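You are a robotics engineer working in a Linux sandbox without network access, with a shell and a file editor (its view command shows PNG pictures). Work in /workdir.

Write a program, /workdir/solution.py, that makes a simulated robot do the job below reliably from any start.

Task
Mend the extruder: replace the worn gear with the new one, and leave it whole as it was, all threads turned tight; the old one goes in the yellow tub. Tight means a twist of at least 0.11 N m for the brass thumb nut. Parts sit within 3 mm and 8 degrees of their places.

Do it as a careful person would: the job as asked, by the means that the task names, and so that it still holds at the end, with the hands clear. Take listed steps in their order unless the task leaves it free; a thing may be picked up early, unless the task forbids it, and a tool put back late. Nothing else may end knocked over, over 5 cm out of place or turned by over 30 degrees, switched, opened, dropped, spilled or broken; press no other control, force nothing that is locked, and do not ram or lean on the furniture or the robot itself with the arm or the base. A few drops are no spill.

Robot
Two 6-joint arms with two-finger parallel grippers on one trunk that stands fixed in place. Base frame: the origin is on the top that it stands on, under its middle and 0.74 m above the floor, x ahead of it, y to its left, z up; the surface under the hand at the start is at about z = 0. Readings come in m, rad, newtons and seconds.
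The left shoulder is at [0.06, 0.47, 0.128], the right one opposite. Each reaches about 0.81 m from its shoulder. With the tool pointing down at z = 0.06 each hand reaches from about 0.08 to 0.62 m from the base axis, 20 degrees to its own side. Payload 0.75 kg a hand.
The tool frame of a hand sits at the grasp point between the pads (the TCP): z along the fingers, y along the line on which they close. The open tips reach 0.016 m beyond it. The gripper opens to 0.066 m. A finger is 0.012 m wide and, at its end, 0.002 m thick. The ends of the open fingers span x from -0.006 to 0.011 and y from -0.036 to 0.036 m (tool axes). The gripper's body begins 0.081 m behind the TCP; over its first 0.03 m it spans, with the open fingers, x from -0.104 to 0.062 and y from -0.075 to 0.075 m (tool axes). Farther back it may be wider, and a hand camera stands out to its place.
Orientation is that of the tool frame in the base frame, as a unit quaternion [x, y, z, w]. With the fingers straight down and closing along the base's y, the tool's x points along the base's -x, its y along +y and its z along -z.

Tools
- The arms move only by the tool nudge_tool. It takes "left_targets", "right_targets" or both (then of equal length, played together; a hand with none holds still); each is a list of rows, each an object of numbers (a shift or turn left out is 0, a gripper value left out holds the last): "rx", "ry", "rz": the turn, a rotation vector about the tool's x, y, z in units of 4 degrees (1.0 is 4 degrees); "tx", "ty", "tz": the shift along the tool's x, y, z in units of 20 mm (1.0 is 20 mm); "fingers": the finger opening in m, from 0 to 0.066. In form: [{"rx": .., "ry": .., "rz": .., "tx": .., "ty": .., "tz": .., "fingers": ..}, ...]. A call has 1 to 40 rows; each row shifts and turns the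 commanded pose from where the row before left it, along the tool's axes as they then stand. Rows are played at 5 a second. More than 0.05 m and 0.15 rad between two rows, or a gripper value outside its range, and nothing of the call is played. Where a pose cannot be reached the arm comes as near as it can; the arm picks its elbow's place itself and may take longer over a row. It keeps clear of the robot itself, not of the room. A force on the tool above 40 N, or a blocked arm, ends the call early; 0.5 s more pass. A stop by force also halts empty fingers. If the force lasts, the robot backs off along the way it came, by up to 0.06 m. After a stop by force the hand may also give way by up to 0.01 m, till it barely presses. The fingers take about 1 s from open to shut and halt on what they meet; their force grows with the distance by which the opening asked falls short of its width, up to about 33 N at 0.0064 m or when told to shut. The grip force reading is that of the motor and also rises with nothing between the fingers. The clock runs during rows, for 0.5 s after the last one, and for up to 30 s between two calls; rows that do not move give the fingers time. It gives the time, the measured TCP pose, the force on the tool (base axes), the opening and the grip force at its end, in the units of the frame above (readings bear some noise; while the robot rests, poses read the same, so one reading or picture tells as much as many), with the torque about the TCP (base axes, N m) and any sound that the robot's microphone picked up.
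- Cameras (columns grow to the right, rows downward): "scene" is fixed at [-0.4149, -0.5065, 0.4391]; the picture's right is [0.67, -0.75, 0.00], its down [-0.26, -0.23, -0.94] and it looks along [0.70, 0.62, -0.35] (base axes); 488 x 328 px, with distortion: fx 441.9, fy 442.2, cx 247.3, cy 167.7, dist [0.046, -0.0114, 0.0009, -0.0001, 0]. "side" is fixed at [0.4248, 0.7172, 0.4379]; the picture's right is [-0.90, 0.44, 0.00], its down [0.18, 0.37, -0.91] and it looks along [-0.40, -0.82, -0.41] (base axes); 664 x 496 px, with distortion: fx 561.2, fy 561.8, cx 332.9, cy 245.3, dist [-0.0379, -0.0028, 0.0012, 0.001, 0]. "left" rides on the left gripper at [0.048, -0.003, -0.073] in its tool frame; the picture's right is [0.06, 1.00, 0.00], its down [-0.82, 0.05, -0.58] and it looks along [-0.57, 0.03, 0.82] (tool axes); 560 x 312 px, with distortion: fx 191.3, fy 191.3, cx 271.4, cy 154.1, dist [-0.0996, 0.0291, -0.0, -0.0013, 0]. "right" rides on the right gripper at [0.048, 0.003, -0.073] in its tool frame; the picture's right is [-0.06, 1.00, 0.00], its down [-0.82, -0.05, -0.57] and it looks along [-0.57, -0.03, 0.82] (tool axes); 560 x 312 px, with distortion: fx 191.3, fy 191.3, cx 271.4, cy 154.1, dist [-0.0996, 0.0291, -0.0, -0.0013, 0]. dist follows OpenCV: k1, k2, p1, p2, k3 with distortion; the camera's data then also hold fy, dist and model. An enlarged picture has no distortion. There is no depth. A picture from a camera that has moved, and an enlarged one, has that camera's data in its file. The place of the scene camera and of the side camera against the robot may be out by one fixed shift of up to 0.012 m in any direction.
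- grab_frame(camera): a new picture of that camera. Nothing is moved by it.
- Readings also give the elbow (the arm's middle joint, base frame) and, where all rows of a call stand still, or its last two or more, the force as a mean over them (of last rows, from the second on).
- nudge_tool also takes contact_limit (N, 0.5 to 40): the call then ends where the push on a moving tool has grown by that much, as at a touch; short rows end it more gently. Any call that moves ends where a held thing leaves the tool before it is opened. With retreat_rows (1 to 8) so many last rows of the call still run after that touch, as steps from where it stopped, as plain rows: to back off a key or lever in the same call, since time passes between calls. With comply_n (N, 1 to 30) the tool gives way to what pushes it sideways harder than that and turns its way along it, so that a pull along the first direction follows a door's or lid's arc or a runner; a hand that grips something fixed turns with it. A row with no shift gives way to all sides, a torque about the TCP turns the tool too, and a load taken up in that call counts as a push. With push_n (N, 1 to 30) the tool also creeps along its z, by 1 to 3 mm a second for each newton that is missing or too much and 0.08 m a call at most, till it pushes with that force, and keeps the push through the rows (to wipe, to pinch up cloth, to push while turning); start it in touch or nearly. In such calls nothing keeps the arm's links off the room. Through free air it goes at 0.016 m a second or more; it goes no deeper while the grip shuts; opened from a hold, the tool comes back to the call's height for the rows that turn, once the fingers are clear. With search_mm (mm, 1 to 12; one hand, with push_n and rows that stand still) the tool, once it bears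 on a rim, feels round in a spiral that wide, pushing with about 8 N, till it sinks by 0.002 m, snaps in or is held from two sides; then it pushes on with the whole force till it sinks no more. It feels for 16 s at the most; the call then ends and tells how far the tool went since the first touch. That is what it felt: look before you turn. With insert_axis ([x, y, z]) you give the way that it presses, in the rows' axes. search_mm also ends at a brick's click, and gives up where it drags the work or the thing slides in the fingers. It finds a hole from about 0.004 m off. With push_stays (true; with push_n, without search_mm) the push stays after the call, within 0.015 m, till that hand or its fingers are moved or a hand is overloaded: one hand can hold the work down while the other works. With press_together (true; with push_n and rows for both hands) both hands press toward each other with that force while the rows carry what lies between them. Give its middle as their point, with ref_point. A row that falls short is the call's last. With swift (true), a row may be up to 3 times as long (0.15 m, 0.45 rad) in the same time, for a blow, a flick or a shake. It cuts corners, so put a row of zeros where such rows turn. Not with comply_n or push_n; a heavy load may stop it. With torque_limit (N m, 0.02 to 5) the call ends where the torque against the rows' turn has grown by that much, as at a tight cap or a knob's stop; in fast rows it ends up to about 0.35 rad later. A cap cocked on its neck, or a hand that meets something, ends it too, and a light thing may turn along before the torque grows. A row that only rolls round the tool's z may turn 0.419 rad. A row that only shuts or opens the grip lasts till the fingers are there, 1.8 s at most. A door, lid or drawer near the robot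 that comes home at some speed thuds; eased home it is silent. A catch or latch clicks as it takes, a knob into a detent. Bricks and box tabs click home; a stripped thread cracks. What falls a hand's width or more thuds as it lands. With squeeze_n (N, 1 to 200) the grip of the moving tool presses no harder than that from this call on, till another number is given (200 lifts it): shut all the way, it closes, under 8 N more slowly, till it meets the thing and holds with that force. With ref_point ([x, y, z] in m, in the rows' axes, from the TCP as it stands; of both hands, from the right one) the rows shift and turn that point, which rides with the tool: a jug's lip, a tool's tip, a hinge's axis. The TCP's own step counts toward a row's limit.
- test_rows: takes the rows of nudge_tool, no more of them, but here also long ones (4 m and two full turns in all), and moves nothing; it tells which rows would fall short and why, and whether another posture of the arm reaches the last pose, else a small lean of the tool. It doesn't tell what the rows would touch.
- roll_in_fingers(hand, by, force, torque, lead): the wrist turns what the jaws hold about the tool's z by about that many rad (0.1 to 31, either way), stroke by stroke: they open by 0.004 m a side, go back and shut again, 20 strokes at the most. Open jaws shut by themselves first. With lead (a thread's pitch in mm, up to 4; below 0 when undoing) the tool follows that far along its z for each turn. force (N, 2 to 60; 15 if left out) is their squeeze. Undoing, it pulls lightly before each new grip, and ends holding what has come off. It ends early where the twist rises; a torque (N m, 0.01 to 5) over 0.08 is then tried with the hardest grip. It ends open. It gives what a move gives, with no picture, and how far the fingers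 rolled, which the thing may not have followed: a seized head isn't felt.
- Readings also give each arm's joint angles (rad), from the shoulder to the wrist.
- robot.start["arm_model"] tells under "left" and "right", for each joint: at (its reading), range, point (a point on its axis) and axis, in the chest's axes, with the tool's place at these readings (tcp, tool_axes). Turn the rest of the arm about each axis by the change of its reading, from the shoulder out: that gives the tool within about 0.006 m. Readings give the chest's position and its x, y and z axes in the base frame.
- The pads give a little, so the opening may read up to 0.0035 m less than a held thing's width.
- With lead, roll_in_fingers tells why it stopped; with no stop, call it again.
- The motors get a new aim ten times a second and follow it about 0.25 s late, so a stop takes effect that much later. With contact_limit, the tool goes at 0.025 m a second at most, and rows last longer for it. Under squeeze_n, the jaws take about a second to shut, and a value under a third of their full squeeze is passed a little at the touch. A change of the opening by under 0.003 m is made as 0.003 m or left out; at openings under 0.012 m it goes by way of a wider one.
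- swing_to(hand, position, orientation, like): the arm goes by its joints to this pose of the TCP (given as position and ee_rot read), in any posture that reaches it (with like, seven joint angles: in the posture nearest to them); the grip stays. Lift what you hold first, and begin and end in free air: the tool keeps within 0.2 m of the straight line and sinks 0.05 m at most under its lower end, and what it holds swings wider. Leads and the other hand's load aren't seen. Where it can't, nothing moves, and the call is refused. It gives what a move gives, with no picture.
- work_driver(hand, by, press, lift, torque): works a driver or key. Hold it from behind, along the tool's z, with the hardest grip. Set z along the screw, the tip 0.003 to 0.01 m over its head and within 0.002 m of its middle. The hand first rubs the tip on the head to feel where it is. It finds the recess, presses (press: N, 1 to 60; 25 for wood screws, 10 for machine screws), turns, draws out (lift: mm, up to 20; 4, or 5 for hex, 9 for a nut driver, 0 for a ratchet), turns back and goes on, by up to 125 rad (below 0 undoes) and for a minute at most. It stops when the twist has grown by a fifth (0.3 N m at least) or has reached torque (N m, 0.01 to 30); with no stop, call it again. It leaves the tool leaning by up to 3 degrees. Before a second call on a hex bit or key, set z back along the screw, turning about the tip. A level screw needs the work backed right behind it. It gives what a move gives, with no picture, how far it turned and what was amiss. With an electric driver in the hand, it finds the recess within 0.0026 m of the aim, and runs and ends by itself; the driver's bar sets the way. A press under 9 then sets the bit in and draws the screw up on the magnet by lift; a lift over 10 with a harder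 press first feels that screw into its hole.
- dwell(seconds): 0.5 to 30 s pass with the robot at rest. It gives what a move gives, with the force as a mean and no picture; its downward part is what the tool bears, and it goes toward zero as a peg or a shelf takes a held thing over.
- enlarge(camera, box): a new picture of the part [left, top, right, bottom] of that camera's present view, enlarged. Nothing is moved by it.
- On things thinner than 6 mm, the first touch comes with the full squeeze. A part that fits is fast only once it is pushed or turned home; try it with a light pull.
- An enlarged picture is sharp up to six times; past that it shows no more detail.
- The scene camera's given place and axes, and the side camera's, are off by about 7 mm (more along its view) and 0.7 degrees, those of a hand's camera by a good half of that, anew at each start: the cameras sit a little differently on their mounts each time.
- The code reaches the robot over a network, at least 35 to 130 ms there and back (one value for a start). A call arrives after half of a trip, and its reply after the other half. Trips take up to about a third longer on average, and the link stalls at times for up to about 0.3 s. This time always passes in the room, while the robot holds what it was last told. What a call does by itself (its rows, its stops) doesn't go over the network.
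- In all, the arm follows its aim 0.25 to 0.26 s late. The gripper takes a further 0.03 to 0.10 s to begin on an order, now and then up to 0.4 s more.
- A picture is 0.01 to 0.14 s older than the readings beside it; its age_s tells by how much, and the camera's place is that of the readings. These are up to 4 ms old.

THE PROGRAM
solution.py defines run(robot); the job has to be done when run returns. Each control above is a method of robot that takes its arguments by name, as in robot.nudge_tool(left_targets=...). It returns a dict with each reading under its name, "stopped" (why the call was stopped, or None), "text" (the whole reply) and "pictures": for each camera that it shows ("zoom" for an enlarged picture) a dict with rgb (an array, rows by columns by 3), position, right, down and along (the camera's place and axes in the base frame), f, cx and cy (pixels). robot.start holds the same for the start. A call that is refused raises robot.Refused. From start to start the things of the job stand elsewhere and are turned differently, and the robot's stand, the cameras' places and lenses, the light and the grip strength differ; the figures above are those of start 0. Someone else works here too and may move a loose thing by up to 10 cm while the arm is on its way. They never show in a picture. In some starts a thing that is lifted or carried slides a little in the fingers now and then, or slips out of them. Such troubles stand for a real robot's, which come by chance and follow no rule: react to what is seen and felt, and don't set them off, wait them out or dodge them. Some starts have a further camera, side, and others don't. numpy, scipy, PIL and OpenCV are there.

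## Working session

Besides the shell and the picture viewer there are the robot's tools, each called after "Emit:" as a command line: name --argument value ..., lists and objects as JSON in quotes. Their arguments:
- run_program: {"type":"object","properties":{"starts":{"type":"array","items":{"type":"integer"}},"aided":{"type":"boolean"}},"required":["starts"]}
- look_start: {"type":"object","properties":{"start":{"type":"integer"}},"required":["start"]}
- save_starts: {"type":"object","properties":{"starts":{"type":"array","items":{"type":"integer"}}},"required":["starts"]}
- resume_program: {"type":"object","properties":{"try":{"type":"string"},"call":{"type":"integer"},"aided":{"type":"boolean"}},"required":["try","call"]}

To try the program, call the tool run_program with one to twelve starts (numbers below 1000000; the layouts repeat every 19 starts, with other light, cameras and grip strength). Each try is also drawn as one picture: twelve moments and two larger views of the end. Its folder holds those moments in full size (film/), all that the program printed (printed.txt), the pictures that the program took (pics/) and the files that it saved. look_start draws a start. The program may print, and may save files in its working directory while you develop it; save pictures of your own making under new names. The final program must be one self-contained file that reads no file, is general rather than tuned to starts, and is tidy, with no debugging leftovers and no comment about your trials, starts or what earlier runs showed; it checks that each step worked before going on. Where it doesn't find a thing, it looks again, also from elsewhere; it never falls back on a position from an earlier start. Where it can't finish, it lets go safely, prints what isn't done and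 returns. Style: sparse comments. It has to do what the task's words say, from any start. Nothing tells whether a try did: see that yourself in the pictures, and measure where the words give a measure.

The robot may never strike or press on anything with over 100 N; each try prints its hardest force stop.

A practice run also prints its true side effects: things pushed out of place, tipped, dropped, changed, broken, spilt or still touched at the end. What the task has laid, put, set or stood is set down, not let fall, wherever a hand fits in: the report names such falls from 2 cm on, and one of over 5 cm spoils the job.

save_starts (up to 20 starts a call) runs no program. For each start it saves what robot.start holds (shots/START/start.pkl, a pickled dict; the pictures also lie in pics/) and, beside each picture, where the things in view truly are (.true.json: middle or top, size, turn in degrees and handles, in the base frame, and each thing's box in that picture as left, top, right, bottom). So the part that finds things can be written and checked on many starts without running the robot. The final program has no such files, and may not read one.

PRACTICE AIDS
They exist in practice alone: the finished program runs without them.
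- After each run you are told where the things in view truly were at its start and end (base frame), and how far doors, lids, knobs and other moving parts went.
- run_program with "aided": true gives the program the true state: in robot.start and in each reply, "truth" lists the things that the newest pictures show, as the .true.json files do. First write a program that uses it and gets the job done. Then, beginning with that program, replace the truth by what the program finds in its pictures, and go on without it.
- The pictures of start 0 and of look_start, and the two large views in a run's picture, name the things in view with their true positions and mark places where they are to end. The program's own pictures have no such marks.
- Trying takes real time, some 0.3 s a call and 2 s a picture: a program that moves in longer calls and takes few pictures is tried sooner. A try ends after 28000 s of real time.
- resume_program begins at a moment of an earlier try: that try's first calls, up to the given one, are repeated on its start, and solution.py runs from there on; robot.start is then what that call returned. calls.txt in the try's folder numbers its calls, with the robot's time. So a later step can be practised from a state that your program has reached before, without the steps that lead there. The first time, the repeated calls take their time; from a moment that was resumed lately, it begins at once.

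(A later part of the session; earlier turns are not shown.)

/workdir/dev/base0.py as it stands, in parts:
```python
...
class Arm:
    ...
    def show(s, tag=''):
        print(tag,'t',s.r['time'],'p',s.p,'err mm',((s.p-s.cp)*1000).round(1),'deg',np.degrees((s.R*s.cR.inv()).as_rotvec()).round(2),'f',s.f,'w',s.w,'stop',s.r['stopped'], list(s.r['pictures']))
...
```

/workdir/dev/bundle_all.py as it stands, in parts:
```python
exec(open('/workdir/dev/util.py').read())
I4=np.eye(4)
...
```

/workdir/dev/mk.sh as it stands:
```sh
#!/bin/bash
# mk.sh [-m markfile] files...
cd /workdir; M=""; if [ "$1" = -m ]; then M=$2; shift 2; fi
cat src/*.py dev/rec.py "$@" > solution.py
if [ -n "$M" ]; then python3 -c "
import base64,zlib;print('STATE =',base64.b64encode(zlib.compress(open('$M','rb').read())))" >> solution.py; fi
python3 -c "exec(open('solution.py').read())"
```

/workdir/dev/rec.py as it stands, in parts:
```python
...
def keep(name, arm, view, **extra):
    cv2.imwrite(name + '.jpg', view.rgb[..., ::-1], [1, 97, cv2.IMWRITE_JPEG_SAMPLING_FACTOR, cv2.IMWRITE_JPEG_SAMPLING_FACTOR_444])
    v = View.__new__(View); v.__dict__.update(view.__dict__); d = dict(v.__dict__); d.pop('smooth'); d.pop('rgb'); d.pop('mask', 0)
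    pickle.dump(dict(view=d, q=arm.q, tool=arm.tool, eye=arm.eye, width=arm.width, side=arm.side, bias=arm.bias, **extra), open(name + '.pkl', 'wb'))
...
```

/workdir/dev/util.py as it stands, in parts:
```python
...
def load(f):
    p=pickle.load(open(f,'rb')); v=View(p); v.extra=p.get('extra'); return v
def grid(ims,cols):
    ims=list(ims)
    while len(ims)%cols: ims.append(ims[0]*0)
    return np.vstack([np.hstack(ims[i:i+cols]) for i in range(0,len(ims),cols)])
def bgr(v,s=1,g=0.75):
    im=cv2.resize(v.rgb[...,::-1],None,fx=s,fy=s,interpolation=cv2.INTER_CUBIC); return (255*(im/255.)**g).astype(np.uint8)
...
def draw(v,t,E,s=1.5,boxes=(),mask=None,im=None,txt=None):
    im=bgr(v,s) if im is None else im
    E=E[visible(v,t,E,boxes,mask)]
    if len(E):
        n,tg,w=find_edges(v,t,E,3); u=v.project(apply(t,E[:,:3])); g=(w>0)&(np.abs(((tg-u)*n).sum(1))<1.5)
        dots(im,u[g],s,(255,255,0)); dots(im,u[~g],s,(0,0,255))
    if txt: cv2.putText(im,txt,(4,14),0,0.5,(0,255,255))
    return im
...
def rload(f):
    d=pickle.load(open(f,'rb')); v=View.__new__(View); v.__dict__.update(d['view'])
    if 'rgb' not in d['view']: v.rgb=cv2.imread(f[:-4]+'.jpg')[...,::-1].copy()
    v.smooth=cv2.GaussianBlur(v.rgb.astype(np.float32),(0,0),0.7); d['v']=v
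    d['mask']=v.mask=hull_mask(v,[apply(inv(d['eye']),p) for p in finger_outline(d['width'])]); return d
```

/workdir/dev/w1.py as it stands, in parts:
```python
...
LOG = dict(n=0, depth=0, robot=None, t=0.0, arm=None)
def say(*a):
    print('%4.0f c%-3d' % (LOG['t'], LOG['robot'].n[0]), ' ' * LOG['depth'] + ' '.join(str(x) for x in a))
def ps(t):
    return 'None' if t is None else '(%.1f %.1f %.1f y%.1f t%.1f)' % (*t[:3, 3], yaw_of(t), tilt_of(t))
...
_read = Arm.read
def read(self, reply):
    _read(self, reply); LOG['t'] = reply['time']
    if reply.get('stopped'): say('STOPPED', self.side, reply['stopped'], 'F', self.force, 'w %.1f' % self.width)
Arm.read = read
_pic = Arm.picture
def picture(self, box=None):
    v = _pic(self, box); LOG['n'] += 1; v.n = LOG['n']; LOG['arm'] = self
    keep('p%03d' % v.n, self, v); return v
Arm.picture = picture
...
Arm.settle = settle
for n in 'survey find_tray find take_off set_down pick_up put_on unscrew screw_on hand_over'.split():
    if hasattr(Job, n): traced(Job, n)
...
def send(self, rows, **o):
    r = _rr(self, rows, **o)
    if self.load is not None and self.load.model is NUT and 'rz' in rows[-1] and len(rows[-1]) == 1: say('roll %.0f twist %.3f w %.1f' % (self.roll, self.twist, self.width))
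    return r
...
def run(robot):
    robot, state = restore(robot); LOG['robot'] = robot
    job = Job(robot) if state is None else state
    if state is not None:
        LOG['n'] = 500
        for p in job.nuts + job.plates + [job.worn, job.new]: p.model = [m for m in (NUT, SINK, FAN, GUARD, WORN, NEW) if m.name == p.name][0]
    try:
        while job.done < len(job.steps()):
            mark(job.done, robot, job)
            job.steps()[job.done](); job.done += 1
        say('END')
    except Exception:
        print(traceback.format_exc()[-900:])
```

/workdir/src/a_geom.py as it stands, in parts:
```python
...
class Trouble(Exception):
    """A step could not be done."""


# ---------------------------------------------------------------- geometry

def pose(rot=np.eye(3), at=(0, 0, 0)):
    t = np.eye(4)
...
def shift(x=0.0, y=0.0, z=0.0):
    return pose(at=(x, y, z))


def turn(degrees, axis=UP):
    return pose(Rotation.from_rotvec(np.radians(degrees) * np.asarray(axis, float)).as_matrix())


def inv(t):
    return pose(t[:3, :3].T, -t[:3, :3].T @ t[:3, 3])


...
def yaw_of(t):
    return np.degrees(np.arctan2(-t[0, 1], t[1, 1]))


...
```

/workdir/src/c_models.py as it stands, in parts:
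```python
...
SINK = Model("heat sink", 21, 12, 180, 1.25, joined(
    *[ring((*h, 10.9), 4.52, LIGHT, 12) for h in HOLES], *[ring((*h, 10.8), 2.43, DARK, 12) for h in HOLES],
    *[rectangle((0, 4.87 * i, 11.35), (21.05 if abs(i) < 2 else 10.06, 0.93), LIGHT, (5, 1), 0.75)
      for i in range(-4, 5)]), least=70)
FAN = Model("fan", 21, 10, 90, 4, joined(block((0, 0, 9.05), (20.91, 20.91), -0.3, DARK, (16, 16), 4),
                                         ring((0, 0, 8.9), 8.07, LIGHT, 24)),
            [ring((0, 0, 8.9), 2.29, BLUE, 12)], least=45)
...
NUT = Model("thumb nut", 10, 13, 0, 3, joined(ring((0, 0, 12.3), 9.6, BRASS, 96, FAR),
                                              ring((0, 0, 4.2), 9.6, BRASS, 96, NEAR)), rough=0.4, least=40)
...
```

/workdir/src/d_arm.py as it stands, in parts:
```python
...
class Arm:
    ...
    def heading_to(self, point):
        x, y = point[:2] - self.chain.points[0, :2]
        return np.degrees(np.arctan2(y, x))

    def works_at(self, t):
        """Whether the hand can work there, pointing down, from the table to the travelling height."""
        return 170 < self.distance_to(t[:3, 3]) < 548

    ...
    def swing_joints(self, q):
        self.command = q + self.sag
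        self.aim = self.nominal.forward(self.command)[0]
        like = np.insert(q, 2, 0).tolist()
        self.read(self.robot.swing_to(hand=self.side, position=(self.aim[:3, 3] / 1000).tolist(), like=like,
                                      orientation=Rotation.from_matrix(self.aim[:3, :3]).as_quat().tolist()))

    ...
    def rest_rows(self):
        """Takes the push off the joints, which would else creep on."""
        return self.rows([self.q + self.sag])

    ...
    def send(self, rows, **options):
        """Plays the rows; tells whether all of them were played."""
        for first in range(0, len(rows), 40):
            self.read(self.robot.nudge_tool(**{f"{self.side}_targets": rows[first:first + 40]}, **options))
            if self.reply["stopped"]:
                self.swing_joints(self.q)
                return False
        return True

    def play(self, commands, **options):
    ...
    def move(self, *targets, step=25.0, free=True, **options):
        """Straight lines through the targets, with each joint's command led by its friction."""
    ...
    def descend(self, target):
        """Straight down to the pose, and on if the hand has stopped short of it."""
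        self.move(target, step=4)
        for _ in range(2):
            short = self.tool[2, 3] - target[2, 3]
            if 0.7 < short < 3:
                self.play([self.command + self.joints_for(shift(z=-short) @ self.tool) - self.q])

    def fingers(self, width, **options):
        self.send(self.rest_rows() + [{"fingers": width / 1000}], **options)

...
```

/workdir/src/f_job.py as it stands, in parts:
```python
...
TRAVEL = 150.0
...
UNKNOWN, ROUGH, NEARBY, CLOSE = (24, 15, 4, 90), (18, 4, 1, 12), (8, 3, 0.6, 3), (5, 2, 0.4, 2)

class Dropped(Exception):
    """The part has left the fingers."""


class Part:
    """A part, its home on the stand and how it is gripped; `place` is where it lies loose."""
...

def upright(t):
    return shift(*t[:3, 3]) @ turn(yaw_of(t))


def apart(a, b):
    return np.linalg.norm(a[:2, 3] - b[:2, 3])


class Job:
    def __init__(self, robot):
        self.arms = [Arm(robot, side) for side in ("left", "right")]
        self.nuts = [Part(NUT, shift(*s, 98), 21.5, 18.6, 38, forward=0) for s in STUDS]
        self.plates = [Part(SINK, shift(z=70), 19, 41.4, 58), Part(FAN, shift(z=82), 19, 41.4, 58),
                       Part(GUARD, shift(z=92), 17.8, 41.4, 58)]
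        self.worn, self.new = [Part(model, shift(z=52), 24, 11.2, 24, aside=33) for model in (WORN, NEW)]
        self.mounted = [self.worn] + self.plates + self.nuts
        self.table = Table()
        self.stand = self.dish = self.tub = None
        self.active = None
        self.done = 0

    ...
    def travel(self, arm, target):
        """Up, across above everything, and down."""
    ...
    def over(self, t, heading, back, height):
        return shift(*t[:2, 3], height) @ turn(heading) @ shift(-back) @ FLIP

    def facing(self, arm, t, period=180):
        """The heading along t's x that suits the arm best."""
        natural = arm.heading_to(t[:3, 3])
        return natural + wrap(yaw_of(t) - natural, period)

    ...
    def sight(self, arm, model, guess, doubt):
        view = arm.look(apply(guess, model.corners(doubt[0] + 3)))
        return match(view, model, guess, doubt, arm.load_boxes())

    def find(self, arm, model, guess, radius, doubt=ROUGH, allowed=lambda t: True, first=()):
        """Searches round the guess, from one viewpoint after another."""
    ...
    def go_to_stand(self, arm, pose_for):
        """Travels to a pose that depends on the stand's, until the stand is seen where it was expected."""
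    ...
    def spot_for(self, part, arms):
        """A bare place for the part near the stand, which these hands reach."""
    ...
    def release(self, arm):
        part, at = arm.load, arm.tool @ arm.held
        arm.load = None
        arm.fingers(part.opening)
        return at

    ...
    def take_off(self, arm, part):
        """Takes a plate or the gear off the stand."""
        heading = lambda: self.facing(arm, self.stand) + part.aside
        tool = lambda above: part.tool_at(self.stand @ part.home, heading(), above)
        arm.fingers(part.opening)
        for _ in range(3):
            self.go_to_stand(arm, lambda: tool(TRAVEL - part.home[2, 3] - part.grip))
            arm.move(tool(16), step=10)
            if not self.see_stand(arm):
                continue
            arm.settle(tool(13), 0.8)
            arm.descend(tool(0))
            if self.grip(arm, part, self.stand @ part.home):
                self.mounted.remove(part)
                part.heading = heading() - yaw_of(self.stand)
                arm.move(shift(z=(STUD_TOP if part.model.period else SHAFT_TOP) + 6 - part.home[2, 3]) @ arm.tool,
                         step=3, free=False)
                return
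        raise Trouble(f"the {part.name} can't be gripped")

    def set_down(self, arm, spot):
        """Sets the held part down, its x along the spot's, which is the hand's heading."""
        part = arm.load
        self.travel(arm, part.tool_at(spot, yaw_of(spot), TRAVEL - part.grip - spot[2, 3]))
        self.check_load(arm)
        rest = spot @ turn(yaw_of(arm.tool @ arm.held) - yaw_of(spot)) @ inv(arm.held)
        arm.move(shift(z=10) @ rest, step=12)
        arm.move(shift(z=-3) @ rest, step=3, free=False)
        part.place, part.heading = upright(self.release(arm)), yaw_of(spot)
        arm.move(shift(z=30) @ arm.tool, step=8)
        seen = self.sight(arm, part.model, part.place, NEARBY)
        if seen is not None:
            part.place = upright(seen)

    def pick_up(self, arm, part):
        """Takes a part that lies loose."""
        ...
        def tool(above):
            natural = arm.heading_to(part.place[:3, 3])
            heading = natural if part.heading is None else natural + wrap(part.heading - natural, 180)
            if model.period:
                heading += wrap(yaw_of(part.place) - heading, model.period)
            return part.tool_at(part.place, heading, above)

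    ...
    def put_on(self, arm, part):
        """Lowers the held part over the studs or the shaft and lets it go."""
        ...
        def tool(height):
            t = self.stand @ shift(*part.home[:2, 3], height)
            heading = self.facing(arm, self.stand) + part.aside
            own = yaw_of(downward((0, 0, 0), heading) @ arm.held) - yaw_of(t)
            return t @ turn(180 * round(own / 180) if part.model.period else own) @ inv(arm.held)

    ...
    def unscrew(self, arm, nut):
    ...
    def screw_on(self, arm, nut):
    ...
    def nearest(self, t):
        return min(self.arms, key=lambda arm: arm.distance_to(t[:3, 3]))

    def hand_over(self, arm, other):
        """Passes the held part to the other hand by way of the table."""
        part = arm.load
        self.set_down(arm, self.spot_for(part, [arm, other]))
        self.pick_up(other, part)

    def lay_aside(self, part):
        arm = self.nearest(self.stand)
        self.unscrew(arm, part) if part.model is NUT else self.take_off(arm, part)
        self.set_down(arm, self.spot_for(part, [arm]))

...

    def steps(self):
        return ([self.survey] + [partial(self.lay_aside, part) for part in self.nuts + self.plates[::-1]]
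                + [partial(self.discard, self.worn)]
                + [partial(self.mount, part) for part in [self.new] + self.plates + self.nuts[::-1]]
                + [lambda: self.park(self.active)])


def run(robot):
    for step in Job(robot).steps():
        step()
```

View /workdir/runs/018_start38/film.png

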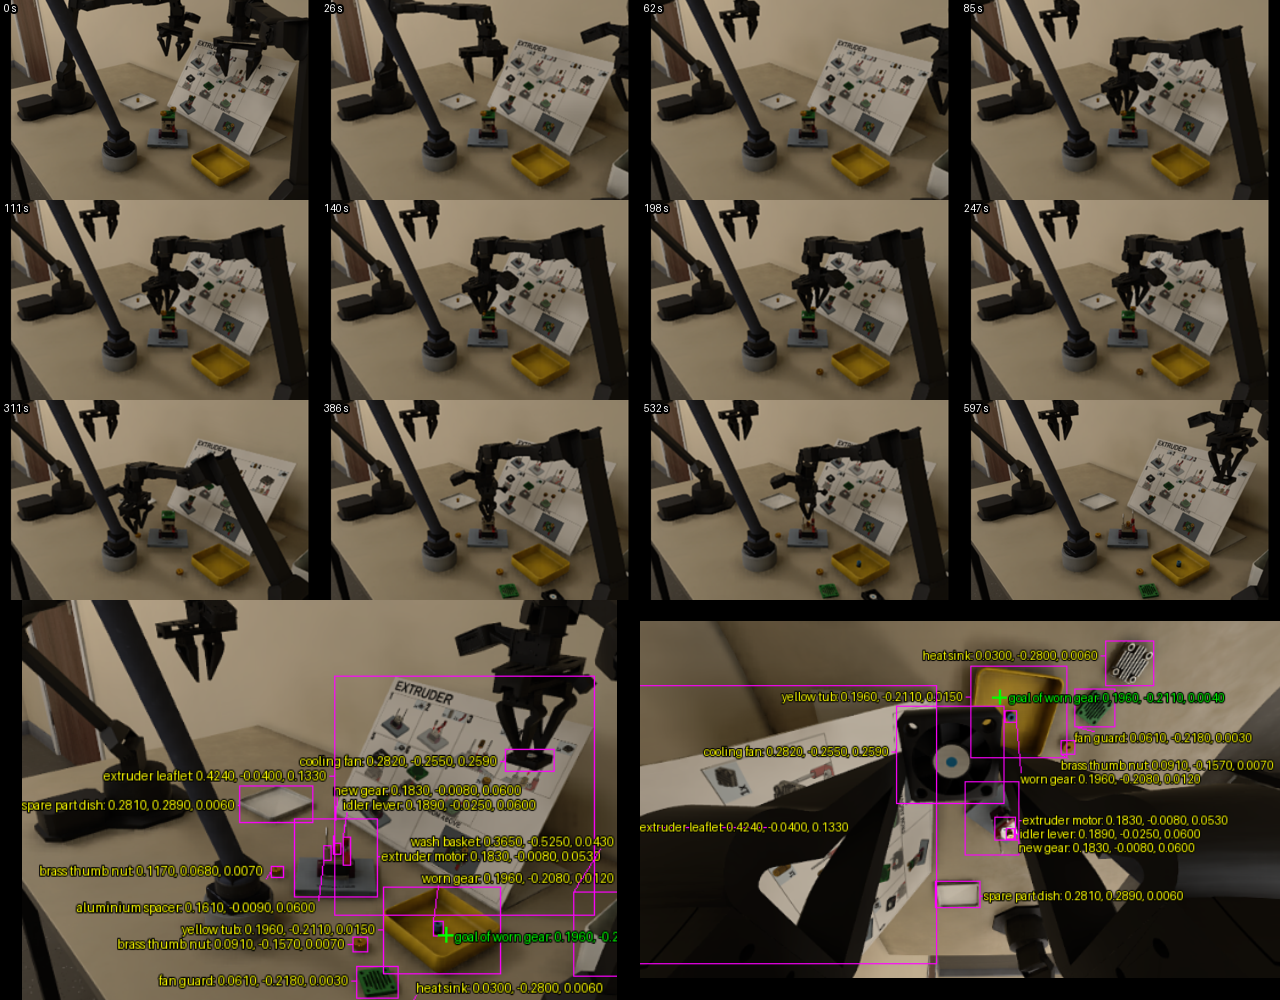

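```bash
cd /workdir && cat > dev/show.py <<'EOF'
# show.py out cols scale dir:n ...   draws the fit of the match on picture n
exec(open('/workdir/dev/util.py').read())
out,cols,s=sys.argv[1],int(sys.argv[2]),float(sys.argv[3]); ims=[]
for a in sys.argv[4:]:
    d,ns=a.split(':'); d=glob.glob('/workdir/runs/'+d.replace('_','_start'))[0]
    for n in ns.split(','):
        raw=n.endswith('r'); n=int(n.rstrip('r')); r=rload('%s/p%03d.pkl'%(d,n)); v=r['v']; ms=glob.glob('%s/m%03d_*.pkl'%(d,n)); im=bgr(v,s)
        txt='%s p%d'%(d[-8:],n)
        if ms and not raw:
            m=pickle.load(open(ms[-1],'rb')); t=m['guess'] if m['got'] is None else m['got']
            boxes=m['boxes']+[(inv(t)@b,lo,hi) for b,lo,hi in m['hiding']]
            im=draw(v,inv(v.pose)@t,m['edges'].astype(float),s,boxes,v.mask,im); txt+=' '+m['name']+(' ok' if m['ok'] else ' FAIL')
        cv2.putText(im,txt,(4,14),0,0.5,(0,255,255)); 
        ims.append(im if not ims else cv2.resize(im,ims[0].shape[1::-1]))
cv2.imwrite(out,grid(ims,cols))
EOF
python3 dev/show.py pics/m.png 2 1.2 018_38:66,70r,72r,77 018_42:107,108 018_43:90,92; grep -v " roll " runs/018_start42/printed.txt | cut -c1-150 | grep -n "FAIL\|STOP\|False" | head -20;  grep -v " roll " runs/018_start43/printed.txt | cut -c1-150 | grep -n "FAIL\|STOP\|False" | head -20
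```

```text
157: 415 c257  p066 new gear FAIL sh 0.53 n 26 (207.3 -46.0 70.9 y-17.7 t0.6) d [ 1.75 -1.3  -0.21 -0.03  0.02 -0.  ]
205: 543 c350  p086 thumb nut FAIL sh 0.54 n 52 (130.5 -149.2 -0.7 y-48.9 t0.0) d [-0.33 -0.1  -0.51 -0.    0.02 -0.  ]
207: 548 c354   p088 thumb nut FAIL sh 0.62 n 60 (127.1 -147.7 0.4 y-48.9 t0.1) d [-3.7  -1.73  0.57 -0.   -0.06 -0.  ]
209: 553 c358  p090 thumb nut FAIL sh 0.42 n 40 (189.3 -188.3 0.5 y-48.9 t0.2) d [-13.03  -1.33  -0.36   0.15  -0.02  -0.  ]
211: 558 c362   p092 thumb nut FAIL sh 0.50 n 48 (252.7 -264.2 0.7 y-48.9 t0.0) d [ 1.83  2.45 -0.16  0.03  0.01  0.  ]
212: 558 c363   p093 thumb nut FAIL sh 0.24 n 23 (223.4 -239.9 0.6 y-48.9 t0.1) d [ 3.24  2.33 -0.23  0.01 -0.06  0.  ]
213: 558 c364   p094 thumb nut FAIL sh 0.28 n 27 (181.6 -219.6 0.4 y-48.9 t0.1) d [-0.57 -0.72 -0.41  0.02 -0.12  0.  ]
214: 558 c365   p095 thumb nut FAIL sh 0.41 n 39 (234.1 -296.9 -0.5 y-48.9 t0.2) d [-9.84 -6.1  -1.34  0.12  0.11 -0.  ]
216: 563 c369  STOPPED right stopped in row 7 (right hand): the held thing left the tool; the commanded pose is now the measured one F [ 0.3 -0.1  2.4] w 
235: 602 c404  p107 extruder FAIL sh 0.56 n 154 (204.6 -43.3 0.1 y77.9 t0.3) d [-0.64  0.35 -1.63  0.12  0.98 -0.12]
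236: 607 c408  p108 extruder FAIL sh 0.61 n 163 (204.9 -42.5 1.1 y78.0 t0.7) d [ 0.2   0.19 -0.57 -0.1   0.03 -0.02]
238: 609 c411   p110 extruder FAIL sh 0.38 n 116 (206.1 -37.9 2.6 y-101.8 t0.9) d [ -9.98 -15.97   0.95  -0.61   0.85  90.19]
239: 613 c414   p112 extruder FAIL sh 0.52 n 178 (203.5 -43.1 0.0 y78.4 t0.3) d [ 3.27 -1.54 -1.67 -0.07 -0.29  0.36]
240: 618 c417   p114 extruder FAIL sh 0.58 n 173 (205.2 -41.4 1.8 y78.3 t0.6) d [ 5.32  4.08  0.13 -0.04 -0.61  0.33]
241: 622 c420   p116 extruder FAIL sh 0.14 n 40 (215.2 -16.7 1.5 y168.3 t0.5) d [-19.9   13.36  -0.16   0.33   0.41 -59.75]
242: 627 c423   p118 extruder FAIL sh 0.40 n 111 (206.0 -43.1 -3.0 y78.7 t0.6) d [  1.82 -11.48  -4.7   -0.37  -0.44  -9.28]
243: 632 c426   p120 extruder FAIL sh 0.18 n 59 (194.3 -19.2 -0.6 y168.2 t0.7) d [-17.17  19.36  -2.27   0.54   0.49  90.17]
244: 636 c429   p122 extruder FAIL sh 0.45 n 122 (207.0 -37.2 4.0 y78.2 t1.1) d [-4.18  3.26  2.32  0.39 -1.04  0.21]
245: 640 c432   p124 extruder FAIL sh 0.48 n 104 (203.9 -43.3 -0.6 y78.3 t0.4) d [ 3.23 -1.98 -2.33 -0.17 -0.4   0.26]
216: 542 c351  p090 thumb nut FAIL sh 0.59 n 57 (143.7 -149.4 0.2 y-46.1 t0.0) d [-0.19  0.34 -0.48  0.01  0.01 -0.  ]
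219: 552 c358  p093 thumb nut FAIL sh 0.60 n 58 (143.5 -149.6 -0.5 y-46.1 t0.1) d [ 0.88 -0.58 -0.83  0.05  0.02 -0.  ]
222: 562 c365  p096 thumb nut FAIL sh 0.61 n 59 (143.3 -149.1 -0.2 y-46.1 t0.1) d [ 0.12  0.04 -0.86  0.05  0.02 -0.  ]
225: 572 c372  p099 thumb nut FAIL sh 0.59 n 57 (143.6 -149.4 0.2 y-46.1 t0.0) d [ 0.97 -0.58 -0.57  0.01  0.01 -0.  ]
228: 582 c379  p102 thumb nut FAIL sh 0.58 n 56 (143.3 -149.3 -0.3 y-46.1 t0.1) d [ 1.04 -1.12 -0.57  0.07  0.02 -0.  ]
```

View /workdir/pics/m.png

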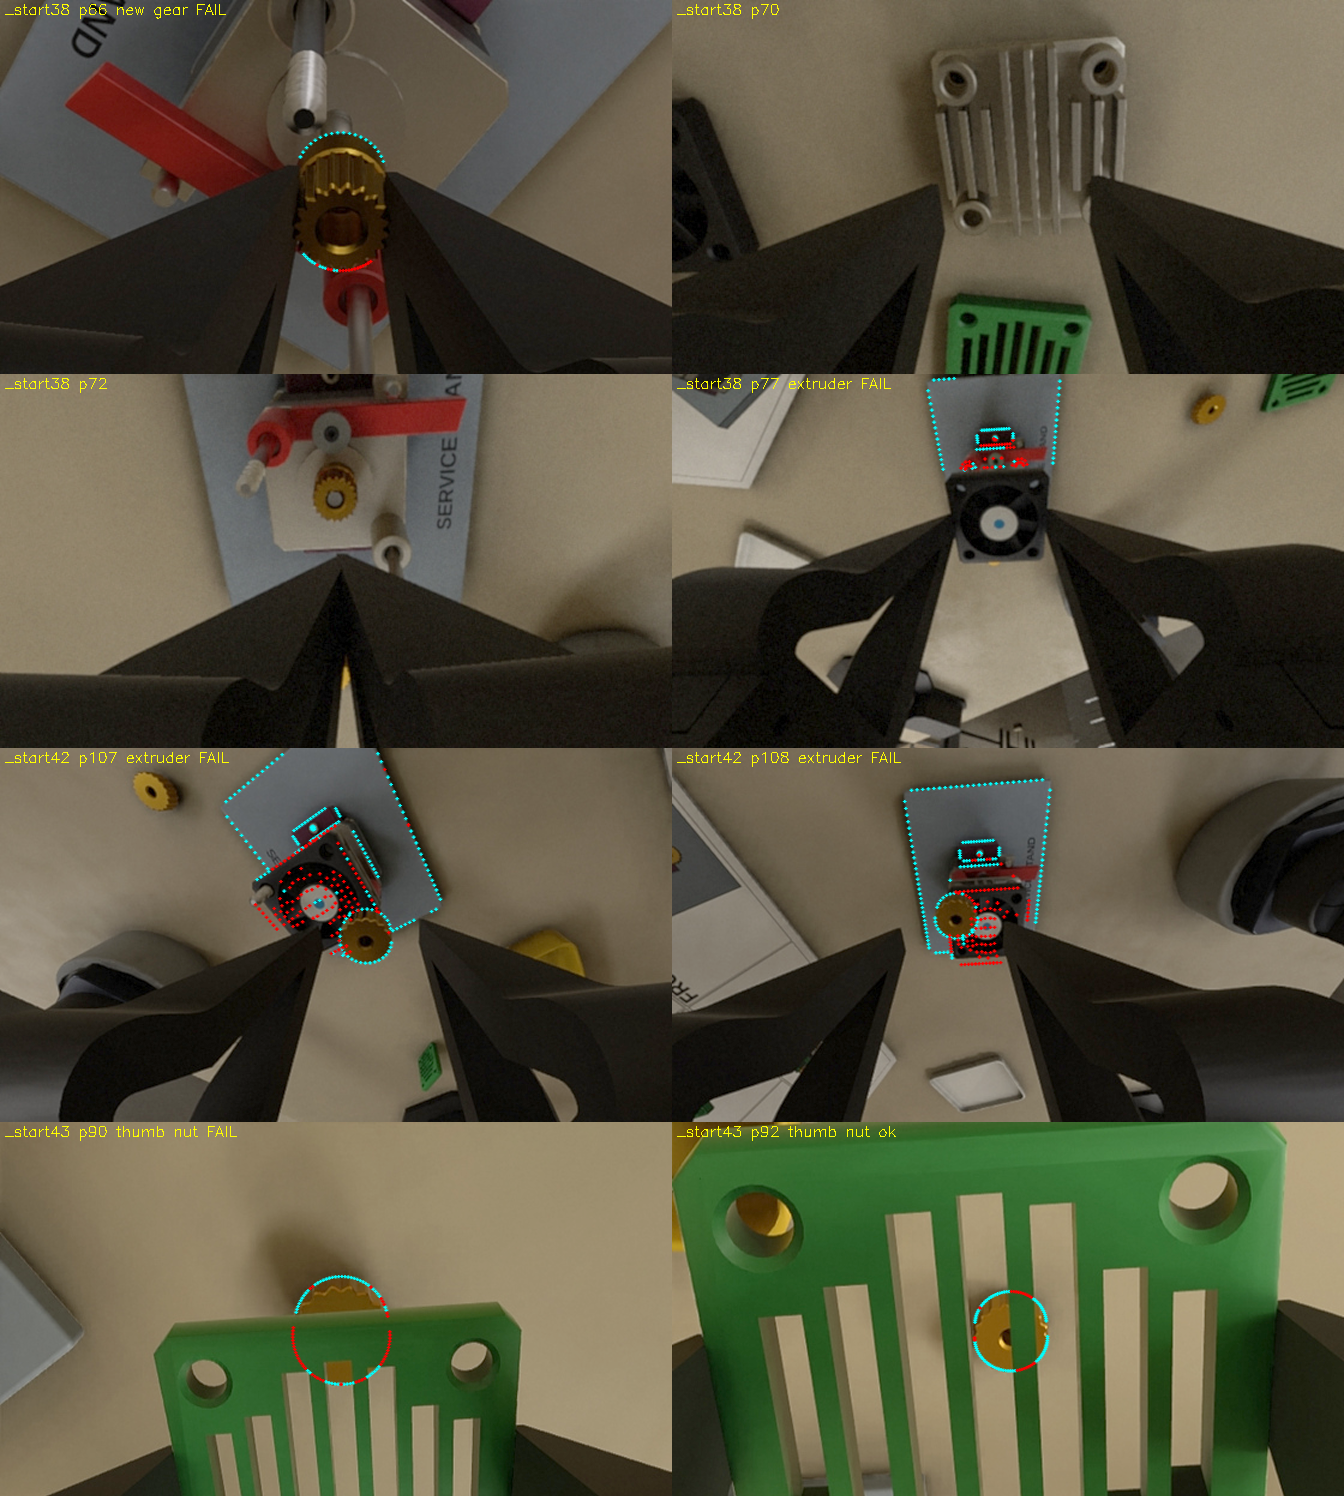

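```bash
cd /workdir && grep " roll " runs/018_start42/printed.txt | head -30 | cut -c1-80; sed -n 150,175p <(grep -v " roll " runs/018_start42/printed.txt | cut -c1-150); grep "grip R\|-> True" runs/018_start43/printed.txt | tail -22 | cut -c1-130; sed -n 300,306p runs/018_start38/calls.txt | cut -c1-250
```

```text
  74 c55   roll -165 twist 0.139 w 18.7
  87 c61   roll -165 twist 0.101 w 18.7
  98 c66   roll -165 twist 0.080 w 18.4
 108 c71   roll -165 twist 0.122 w 18.5
 119 c76   roll -165 twist 0.105 w 18.9
 130 c81   roll -165 twist 0.115 w 18.5
 142 c87   roll -165 twist 0.089 w 18.4
 148 c91   roll -1 twist -0.051 w 18.4
 175 c110  roll -165 twist 0.163 w 18.7
 186 c115  roll -165 twist 0.123 w 18.7
 197 c120  roll -165 twist 0.124 w 18.5
 209 c126  roll -165 twist 0.124 w 18.7
 220 c131  roll -166 twist 0.142 w 18.7
 231 c136  roll -165 twist 0.135 w 18.4
 241 c141  roll -165 twist 0.130 w 18.5
 256 c149  roll -165 twist 0.102 w 18.9
 262 c153  roll -1 twist -0.109 w 18.9
 400 c246  p063 new gear ok sh 0.99 n 89 (285.9 268.8 6.6 y9.9 t0.1) d [-0.2  -0.45 -0.07 -0.05 -0.03  0.  ]
 403 c248  settle 2 [-0.19  0.01  0.35  0.02  0.13 -0.27]
 405 c249  grip L new gear (285.9 268.8 6.6 y9.9 t0.0)
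 406 c250   -> True w 11.2 F [ 1.6 -0.4  0.2] held (2.0 0.0 23.8 y-51.7 t179.9)
 408 c252  p064 new gear ok sh 1.00 n 44 (287.7 268.1 37.0 y9.7 t0.1) d [ 0.29 -0.22 -0.44 -0.01 -0.01 -0.  ]
 408 c252 put_on L new gear
 413 c255  p065 extruder ok sh 0.88 n 180 (205.0 -43.8 1.0 y77.4 t0.2) d [-0.56 -0.11 -0.08 -0.33 -0.01 -0.72]
 415 c257  p066 new gear FAIL sh 0.53 n 26 (207.3 -46.0 70.9 y-17.7 t0.6) d [ 1.75 -1.3  -0.21 -0.03  0.02 -0.  ]
 415 c258  p067 extruder ok sh 0.87 n 165 (205.0 -44.4 2.0 y77.4 t0.3) d [-0.56 -0.04  0.97  0.16 -0.04 -0.02]
 418 c260  settle 2 [ 0.26  0.47  1.23  0.11  0.21 -0.25]
 421 c262  release L
 422 c263   -> (205.3 -44.4 53.2 y-17.9 t0.0) in stand (0.3 -0.2 51.2 y-95.4 t0.3) F [-0.4 -0.6 -0.3]
 422 c263 pick_up R heat sink
 436 c269  p068 heat sink ok sh 0.92 n 187 (23.4 -223.9 0.4 y66.6 t0.5) d [-0.05  0.5   0.54 -0.12  0.44  0.07]
 438 c271  p069 heat sink ok sh 0.94 n 191 (24.2 -223.6 0.6 y66.5 t0.1) d [ 0.64 -0.63  0.14 -0.1   0.   -0.07]
 441 c273  settle 2 [-0.1   0.68  0.48 -0.03 -0.09  0.08]
 442 c274  grip R heat sink (24.2 -223.6 0.6 y66.5 t0.0)
 443 c275   -> True w 39.8 F [ 1.4 -1.4 -0.4] held (2.7 0.0 19.0 y0.3 t179.8)
 445 c277  p070 heat sink ok sh 0.77 n 141 (23.5 -223.3 28.6 y66.9 t0.2) d [-0.15 -0.04 -0.47 -0.04 -0.3   0.39]
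 445 c277 put_on R heat sink
 451 c280  p071 extruder ok sh 0.81 n 118 (204.6 -42.9 1.8 y78.2 t0.7) d [ 1.38  0.66 -0.2  -0.37 -0.33  0.79]
 452 c282  p072 heat sink ok sh 0.84 n 156 (204.2 -45.4 111.3 y78.1 t0.2) d [-0.05  0.04 -4.11  0.04  0.45 -0.01]
 452 c283  p073 extruder ok sh 0.89 n 104 (205.3 -43.2 2.0 y77.9 t0.7) d [-0.19 -0.71  0.21 -0.16 -0.01 -0.29]
 459 c288  settle 5 [-0.21  0.34 -1.02  0.05 -0.02 -0.04]
 464 c290  release R
 465 c291   -> (205.0 -43.5 70.5 y78.0 t1.0) in stand (0.4 -0.3 68.5 y0.1 t0.2) F [-0.3 -1.6 -1.5]
 215 c129   -> True w 18.6 F [-0.3 -1.2  0.2] held (1.7 0.0 21.0 y-177.8 t179.5)
 225 c133  grip R thumb nut (256.2 -78.2 101.2 y77.8 t0.1)
 226 c134   -> True w 18.6 F [-0.6 -2.7  0.3] held (1.3 0.0 19.7 y-178.6 t179.8)
 236 c138  grip R thumb nut (256.6 -78.8 101.6 y76.9 t0.1)
 237 c139   -> True w 18.6 F [-0.4 -1.6  0.3] held (0.4 0.0 20.4 y-177.9 t179.9)
 268 c159  grip R guard (245.1 -60.3 92.1 y76.9 t0.2)
 270 c160   -> True w 41.4 F [-2.9 -6.6  0.4] held (2.3 0.0 18.4 y0.2 t179.8)
 294 c177  grip R fan (245.2 -60.3 82.2 y76.9 t0.3)
 296 c178   -> True w 41.4 F [-0.1  0.3 -0.5] held (2.0 0.0 17.8 y0.1 t179.5)
 320 c195  grip R heat sink (245.2 -60.5 70.6 y76.8 t0.3)
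 322 c196   -> True w 40.7 F [0.2 1.5 0. ] held (3.2 0.0 19.3 y-0.1 t179.8)
 354 c217  grip R worn gear (245.2 -59.8 52.4 y76.9 t0.1)
 355 c218   -> True w 11.0 F [-3.7 -5.2  1.1] held (3.8 0.0 24.1 y33.0 t179.8)
 386 c238   -> True w 11.0 F [-1.2  1.2  0.5] held (1.8 0.0 23.6 y-135.8 t179.7)
 421 c259   grip R new gear (131.4 -46.7 -0.2 y23.6 t0.0)
 422 c260    -> True w 11.0 F [-1.4 -7.   0.2] held (2.4 0.0 23.7 y44.2 t179.5)
 453 c283  grip R heat sink (82.0 -251.5 1.4 y54.3 t0.0)
 455 c284   -> True w 41.4 F [ 1.  -0.6 -0.1] held (2.1 0.0 18.4 y-0.2 t179.8)
 486 c307  grip R fan (114.8 -193.3 1.0 y49.5 t0.0)
 487 c308   -> True w 41.4 F [0.2 1.2 0.5] held (3.1 0.0 19.2 y-0.2 t179.7)
 518 c332  grip R guard (130.9 30.8 0.0 y22.4 t0.0)
 520 c333   -> True w 41.4 F [-0.5  1.   0. ] held (2.5 0.0 18.2 y0.0 t179.8)
300 504.9 s nudge_tool
301 506.9 s nudge_tool
302 508.4 s nudge_tool
303 508.6 s enlarge
304 509.9 s nudge_tool
305 510.8 s swing_to
306 514.0 s nudge_tool
```

```bash
cd /workdir && python3 - <<'EOF'
s=open('src/d_arm.py').read()
s=s.replace('''            if self.reply["stopped"]:
                self.swing_joints(self.q)
                return False
        return True
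''','''            stopped = self.reply["stopped"]
            if stopped:
                self.swing_joints(self.q)
            if self.load and (self.width < self.load.width - 4 or "left the tool" in str(stopped)):
                self.load.place, self.load = upright(self.tool @ self.held), None
                raise Dropped
            if stopped:
                return False
        return True
''')
s=s.replace("if 0.7 < short < 3:","if 0.7 < short < 6:")
open('src/d_arm.py','w').write(s)
s=open('src/a_geom.py').read()
s=s.replace('''    """A step could not be done."""
''','''    """A step could not be done."""


class Dropped(Exception):
    """The part has left the fingers."""
''')
s=s.replace('''FLIP =''','''def upright(t):
    return shift(*t[:3, 3]) @ turn(yaw_of(t))


def apart(a, b):
    return np.linalg.norm(a[:2, 3] - b[:2, 3])


FLIP =''')
open('src/a_geom.py','w').write(s)
s=open('src/f_job.py').read()
s=s.replace('''class Dropped(Exception):
    """The part has left the fingers."""


''','')
s=s.replace('''def upright(t):
    return shift(*t[:3, 3]) @ turn(yaw_of(t))


def apart(a, b):
    return np.linalg.norm(a[:2, 3] - b[:2, 3])


''','')
s=s.replace("Part(SINK, shift(z=70), 19, 41.4, 58), Part(FAN, shift(z=82), 19, 41.4, 58)","Part(SINK, shift(z=70), 18, 41, 58), Part(FAN, shift(z=82), 18.5, 41.4, 58)")
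s=s.replace("                part.heading = heading() - yaw_of(self.stand)\n","")
s=s.replace('''                self.release(arm)
                self.mounted.append(part)
                return
''','''                self.release(arm)
                self.mounted.append(part)
                if part.model is not NUT:
                    arm.move(shift(z=30) @ arm.tool, step=8)
                    self.sight(arm, part.model, self.stand @ part.home, NEARBY)
                return
''')
s=s.replace('''        arm.load = None
        arm.send(arm.rest_rows() + [{"fingers"''','''        arm.load = None
        arm.send(arm.rest_rows() + [{"fingers"''')
s=s.replace('''                    self.release(arm)
                    return
''','''                    self.release(arm)
                    arm.move(shift(z=30) @ arm.tool, step=8)
                    return
''')
i=s.index('    def lay_aside(self, part):'); j=s.index('    def steps(self):')
s=s[:i]+'''    def recover(self, arm, part):
        """Finds a part that has slipped out of the fingers."""
        arm.fingers(part.opening)
        self.travel(arm, shift(z=max(TRAVEL - arm.tool[2, 3], 0)) @ arm.tool)
        guess, part.place, part.heading = part.place, None, None
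        if apart(guess, self.stand) < 40:
            self.go_to_stand(arm, lambda: self.over(self.stand, self.facing(arm, self.stand), 0, TRAVEL))
            seen = self.sight(arm, part.model, self.stand @ part.home, (5, 6, 2, 3))
            if seen is not None:
                self.mounted.append(part)
                return
        part.place = upright(self.find(arm, part.model, shift(z=-guess[2, 3]) @ guess, 120, allowed=self.in_the_open))

    def persist(self, step, part):
        for _ in range(6):
            try:
                return step(part)
            except Dropped:
                self.recover(self.active, part)
        raise Trouble(f"the {part.name} keeps slipping")

    def fetch(self, part, arm):
        """Gets the part into that hand, if need be by way of the other."""
        at = self.stand if part in self.mounted else part.place
        first = arm if arm.works_at(at) else self.nearest(at)
        if part not in self.mounted:
            self.pick_up(first, part)
        elif part.model is NUT:
            self.unscrew(first, part)
        else:
            self.take_off(first, part)
        if first is not arm:
            self.hand_over(first, arm)

    def lay_aside(self, part):
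        arm = self.nearest(self.stand)
        self.fetch(part, arm)
        self.set_down(arm, self.spot_for(part, [arm]))

    def discard(self, part):
        arm = self.nearest(self.tub)
        self.fetch(part, arm)
        self.set_down(arm, shift(*self.tub[:2, 3], 4) @ turn(arm.heading_to(self.tub[:3, 3])))

    def mount(self, part):
        arm = self.nearest(self.stand)
        if part not in self.mounted:
            if not arm.works_at(part.place) and self.nearest(part.place).works_at(self.stand):
                arm = self.nearest(part.place)
            self.fetch(part, arm)
            self.put_on(arm, part)
        if part.model is NUT:
            self.screw_on(arm, part)

'''+s[j:]
s=s.replace("partial(self.lay_aside,","partial(self.persist, self.lay_aside,").replace("partial(self.discard,","partial(self.persist, self.discard,").replace("partial(self.mount,","partial(self.persist, self.mount,")
open('src/f_job.py','w').write(s)

s=open('dev/w1.py').read()
s=s.replace("'survey find_tray","'recover survey find_tray")
s=s.replace('''    _read(self, reply); LOG['t'] = reply['time']
''','''    _read(self, reply); LOG['t'] = reply['time']
    if reply.get('truth'): LOG['truth'] = reply['truth']
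''')
s=s.replace('''    keep('p%03d' % v.n, self, v); return v''','''    keep('p%03d' % v.n, self, v, truth=LOG.get('truth'), load=self.load and self.load.name, held=self.held); return v''')
s=s.replace('''def run(robot):''','''_rec = Job.recover
def recover(self, arm, part):
    say('DROP', part.name, 'from', ps(part.place), 'stand', ps(self.stand))
    try: _rec(self, arm, part)
    finally:
        for t in LOG.get('truth', []):
            if 'centre' in t and (part.name.split()[-1] in t['name'] or 'motor' in t['name']): say('  TRUE', t['name'], t['centre'], t['yaw'], 'tilt', t.get('tilt'))
        say('  found', ps(part.place), part in self.mounted)
Job.recover = recover
def run(robot):''')
s=s.replace('''        say('END')
    except Exception:
        print(traceback.format_exc()[-900:])
''','''        say('END')
    except Exception:
        print(traceback.format_exc()[-900:])
    print('\\n'.join(['.' * 100] * 22))
    print('\\n'.join(NOTES)[-900:])
''')
s=s.replace('''def say(*a):
    print('%4.0f c%-3d' % (LOG['t'], LOG['robot'].n[0]), ' ' * LOG['depth'] + ' '.join(str(x) for x in a))''','''NOTES = []
def say(*a):
    l = '%4.0f c%-3d ' % (LOG['t'], LOG['robot'].n[0]) + ' ' * LOG['depth'] + ' '.join(str(x) for x in a); print(l)
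    if a[0] in ('DROP', 'END', '  TRUE', '  found'): NOTES.append(l)''')
s=s.replace("print(traceback.format_exc()[-900:])","print(traceback.format_exc()[-900:]); NOTES.append(traceback.format_exc().splitlines()[-1])")
s=s.replace("print('\\n'.join(['.' * 100] * 22))","print('.' * 2200)")
open('dev/w1.py','w').write(s)
EOF
dev/mk.sh dev/w1.py
```

```text
(no output)
```

Emit:
run_program --starts '[38,39,40,41,44,45,46,47]' --aided true

```text
start 38: the program ran to its end; ended at 971 s after 646 calls; force stops 0; side effects: none; picture: runs/019_start38/film.png
truly, at the start (base frame, m): extruder motor middle [0.184, -0.008, 0.053], turned -44.0 degrees; idler lever middle [0.19, -0.024, 0.06], turned -44.0 degrees; aluminium spacer middle [0.162, -0.008, 0.06], turned -44.0 degrees; heat sink middle [0.184, -0.008, 0.076], turned -44.0 degrees; cooling fan middle [0.184, -0.008, 0.087], turned -44.0 degrees; fan guard middle [0.184, -0.008, 0.095], turned -44.0 degrees; new gear middle [0.281, 0.289, 0.012], turned -87.0 degrees; brass thumb nut middle [0.162, -0.008, 0.104], turned -44.0 degrees; brass thumb nut middle [0.206, -0.007, 0.104], turned -44.0 degrees; worn gear middle [0.184, -0.008, 0.06], turned -44.0 degrees; yellow tub top [0.195, -0.211, 0.004], turned -97.0 degrees; extruder leaflet middle [0.424, -0.04, 0.133], turned -96.0 degrees; yellow tub middle [0.195, -0.211, 0.015], turned -97.0 degrees; spare part dish middle [0.281, 0.289, 0.006], turned -87.0 degrees; teal t-shirt middle [0.357, -0.502, 0.048], its own corners (two of the hem, then the upper outer ends) [[0.263, -0.511, 0.007], [0.367, -0.484, 0.006], [0.276, -0.632, 0.016], [0.288, -0.443, 0.005]], the middle of its top edge [0.467, -0.535, 0.009], 12% lying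 open; wash basket middle [0.365, -0.525, 0.043], turned -90.0 degrees
truly, at the end (base frame, m): extruder motor middle [0.183, -0.014, 0.053], turned -45.0 degrees; idler lever middle [0.188, -0.03, 0.06], turned -45.0 degrees; aluminium spacer middle [0.161, -0.014, 0.06], turned -45.0 degrees; heat sink middle [0.183, -0.014, 0.076], turned -45.0 degrees; cooling fan middle [0.183, -0.014, 0.087], turned -45.0 degrees; fan guard middle [0.183, -0.014, 0.095], turned -45.0 degrees; new gear middle [0.183, -0.014, 0.06], turned -60.0 degrees; brass thumb nut middle [0.161, -0.014, 0.104], turned -54.0 degrees; brass thumb nut middle [0.205, -0.014, 0.104], turned -104.0 degrees; worn gear middle [0.196, -0.209, 0.012], turned -150.0 degrees; yellow tub top [0.196, -0.211, 0.004], turned -97.0 degrees; teal t-shirt middle [0.357, -0.502, 0.048], its own corners (two of the hem, then the upper outer ends) [[0.263, -0.511, 0.007], [0.367, -0.484, 0.006], [0.276, -0.632, 0.016], [0.288, -0.443, 0.005]], the middle of its top edge [0.467, -0.535, 0.009], 12% lying open; spare part dish middle [0.281, 0.289, 0.006], turned -87.0 degrees; yellow tub middle [0.196, -0.211, 0.015], turned -97.0 degrees; wash basket middle [0.365, -0.525, 0.043], turned -90.0 degrees
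646 END
........................................................................................................................................................................................................................................................................................................................................................................................................................................................................................................................................................................................................................................................................................................................................................................................................................................................................................................................................................................................................................................................................................................................................................................................................................................................................................................................................................................................................................................................................................................................................................................................................................................................................................................................................................................................................................................................................................................................................................................................................................................................................................................................................................................................................................................................................................
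 316 c181 DROP guard from (70.6 -211.6 85.1 y59.4 t0.0) stand (194.3 -1.9 0.1 y136.6 t0.1)
 321 c186   TRUE extruder motor [0.182, -0.009, 0.053] -42.0 tilt 0
 321 c186   TRUE fan guard [0.062, -0.218, 0.003] -120.0 tilt 0
 321 c186   found (71.3 -204.4 -5.1 y59.7 t0.0) False
 971 c646 END

start 39: the program ran to its end; ended at 849 s after 591 calls; force stops 0; side effects: none; picture: runs/019_start39/film.png
truly, at the start (base frame, m): extruder motor middle [0.153, -0.081, 0.053], turned -45.0 degrees; idler lever middle [0.159, -0.097, 0.06], turned -45.0 degrees; aluminium spacer middle [0.131, -0.081, 0.06], turned -45.0 degrees; heat sink middle [0.153, -0.081, 0.076], turned -45.0 degrees; cooling fan middle [0.153, -0.081, 0.087], turned -45.0 degrees; fan guard middle [0.153, -0.081, 0.095], turned -45.0 degrees; new gear middle [0.348, 0.275, 0.012], turned -91.0 degrees; brass thumb nut middle [0.131, -0.081, 0.104], turned -45.0 degrees; brass thumb nut middle [0.175, -0.081, 0.104], turned -45.0 degrees; yellow tub top [0.313, -0.285, 0.004], turned -99.0 degrees; yellow tub middle [0.313, -0.285, 0.015], turned -99.0 degrees; extruder leaflet middle [0.585, -0.052, 0.133], turned -93.0 degrees; spare part dish middle [0.348, 0.275, 0.006], turned -91.0 degrees; teal t-shirt middle [0.507, -0.552, 0.048], its own corners (two of the hem, then the upper outer ends) [[0.413, -0.56, 0.007], [0.518, -0.533, 0.006], [0.427, -0.681, 0.016], [0.438, -0.493, 0.005]], the middle of its top edge [0.618, -0.584, 0.009], 12% lying open; wash basket middle [0.515, -0.575, 0.043], turned -90.0 degrees
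truly, at the end (base frame, m): extruder motor middle [0.152, -0.084, 0.053], turned -47.0 degrees; idler lever middle [0.157, -0.101, 0.06], turned -47.0 degrees; aluminium spacer middle [0.13, -0.084, 0.06], turned -47.0 degrees; heat sink middle [0.152, -0.084, 0.076], turned -47.0 degrees; cooling fan middle [0.152, -0.084, 0.087], turned -47.0 degrees; fan guard middle [0.152, -0.084, 0.095], turned -47.0 degrees; new gear middle [0.152, -0.084, 0.06], turned -70.0 degrees; brass thumb nut middle [0.13, -0.084, 0.104], turned -49.0 degrees; brass thumb nut middle [0.174, -0.085, 0.104], turned -87.0 degrees; worn gear middle [0.316, -0.28, 0.012], turned -176.0 degrees; yellow tub top [0.313, -0.285, 0.004], turned -99.0 degrees; yellow tub middle [0.313, -0.285, 0.015], turned -99.0 degrees; spare part dish middle [0.348, 0.275, 0.006], turned -91.0 degrees; teal t-shirt middle [0.507, -0.552, 0.048], its own corners (two of the hem, then the upper outer ends) [[0.413, -0.56, 0.007], [0.518, -0.533, 0.006], [0.427, -0.681, 0.016], [0.438, -0.493, 0.005]], the middle of its top edge [0.618, -0.584, 0.009], 12% lying open; wash basket middle [0.515, -0.575, 0.043], turned -90.0 degrees
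  roll 25 twist -0.162 w 18.6
 841 c586  roll 30 twist -0.162 w 18.6
 842 c587  roll 35 twist -0.135 w 18.6
 843 c588  roll 53 twist -0.307 w 18.6
 843 c588  release R
 844 c589   -> (128.1 -86.6 98.2 y-84.2 t0.4) in stand (15.4 16.2 98.2 y142.9 t0.2) F [ 0.7  0.3 -0.5]
 849 c591 END
...................................................................................................................................................................................................................................................................................................................................................................................................................................................................................................................................................................................................................................................................................................................................................................................................................................................................................................................................................................................................................................................................................................................................................................................................................................................................................................................................................................................................................................................................................................................................................................................................................................................................................................................................................................................................................................................................................................................................................................................................................................................................................................................................................................................................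.....................................................................................
 849 c591 END

start 40: the program ran to its end; ended at 693 s after 472 calls; force stops 0; side effects: none; picture: runs/019_start40/film.png
truly, at the start (base frame, m): extruder motor middle [0.245, -0.084, 0.053], turned -124.0 degrees; idler lever middle [0.23, -0.093, 0.06], turned -124.0 degrees; aluminium spacer middle [0.24, -0.063, 0.06], turned -124.0 degrees; heat sink middle [0.245, -0.084, 0.076], turned -124.0 degrees; cooling fan middle [0.245, -0.084, 0.087], turned -124.0 degrees; fan guard middle [0.245, -0.084, 0.095], turned -124.0 degrees; new gear middle [0.241, 0.195, 0.012], turned -128.0 degrees; brass thumb nut middle [0.24, -0.063, 0.104], turned -124.0 degrees; brass thumb nut middle [0.249, -0.106, 0.104], turned -124.0 degrees; worn gear middle [0.245, -0.084, 0.06], turned -124.0 degrees; yellow tub top [0.238, -0.277, 0.004], turned -107.0 degrees; extruder leaflet middle [0.453, -0.076, 0.133], turned -90.0 degrees; spare part dish middle [0.241, 0.195, 0.006], turned -128.0 degrees; yellow tub middle [0.238, -0.277, 0.015], turned -107.0 degrees; teal t-shirt middle [0.357, -0.602, 0.048], its own corners (two of the hem, then the upper outer ends) [[0.263, -0.611, 0.007], [0.368, -0.583, 0.006], [0.277, -0.731, 0.016], [0.288, -0.543, 0.005]], the middle of its top edge [0.468, -0.635, 0.009], 12% lying open; wash basket middle [0.365, -0.625, 0.043], turned -90.0 degrees
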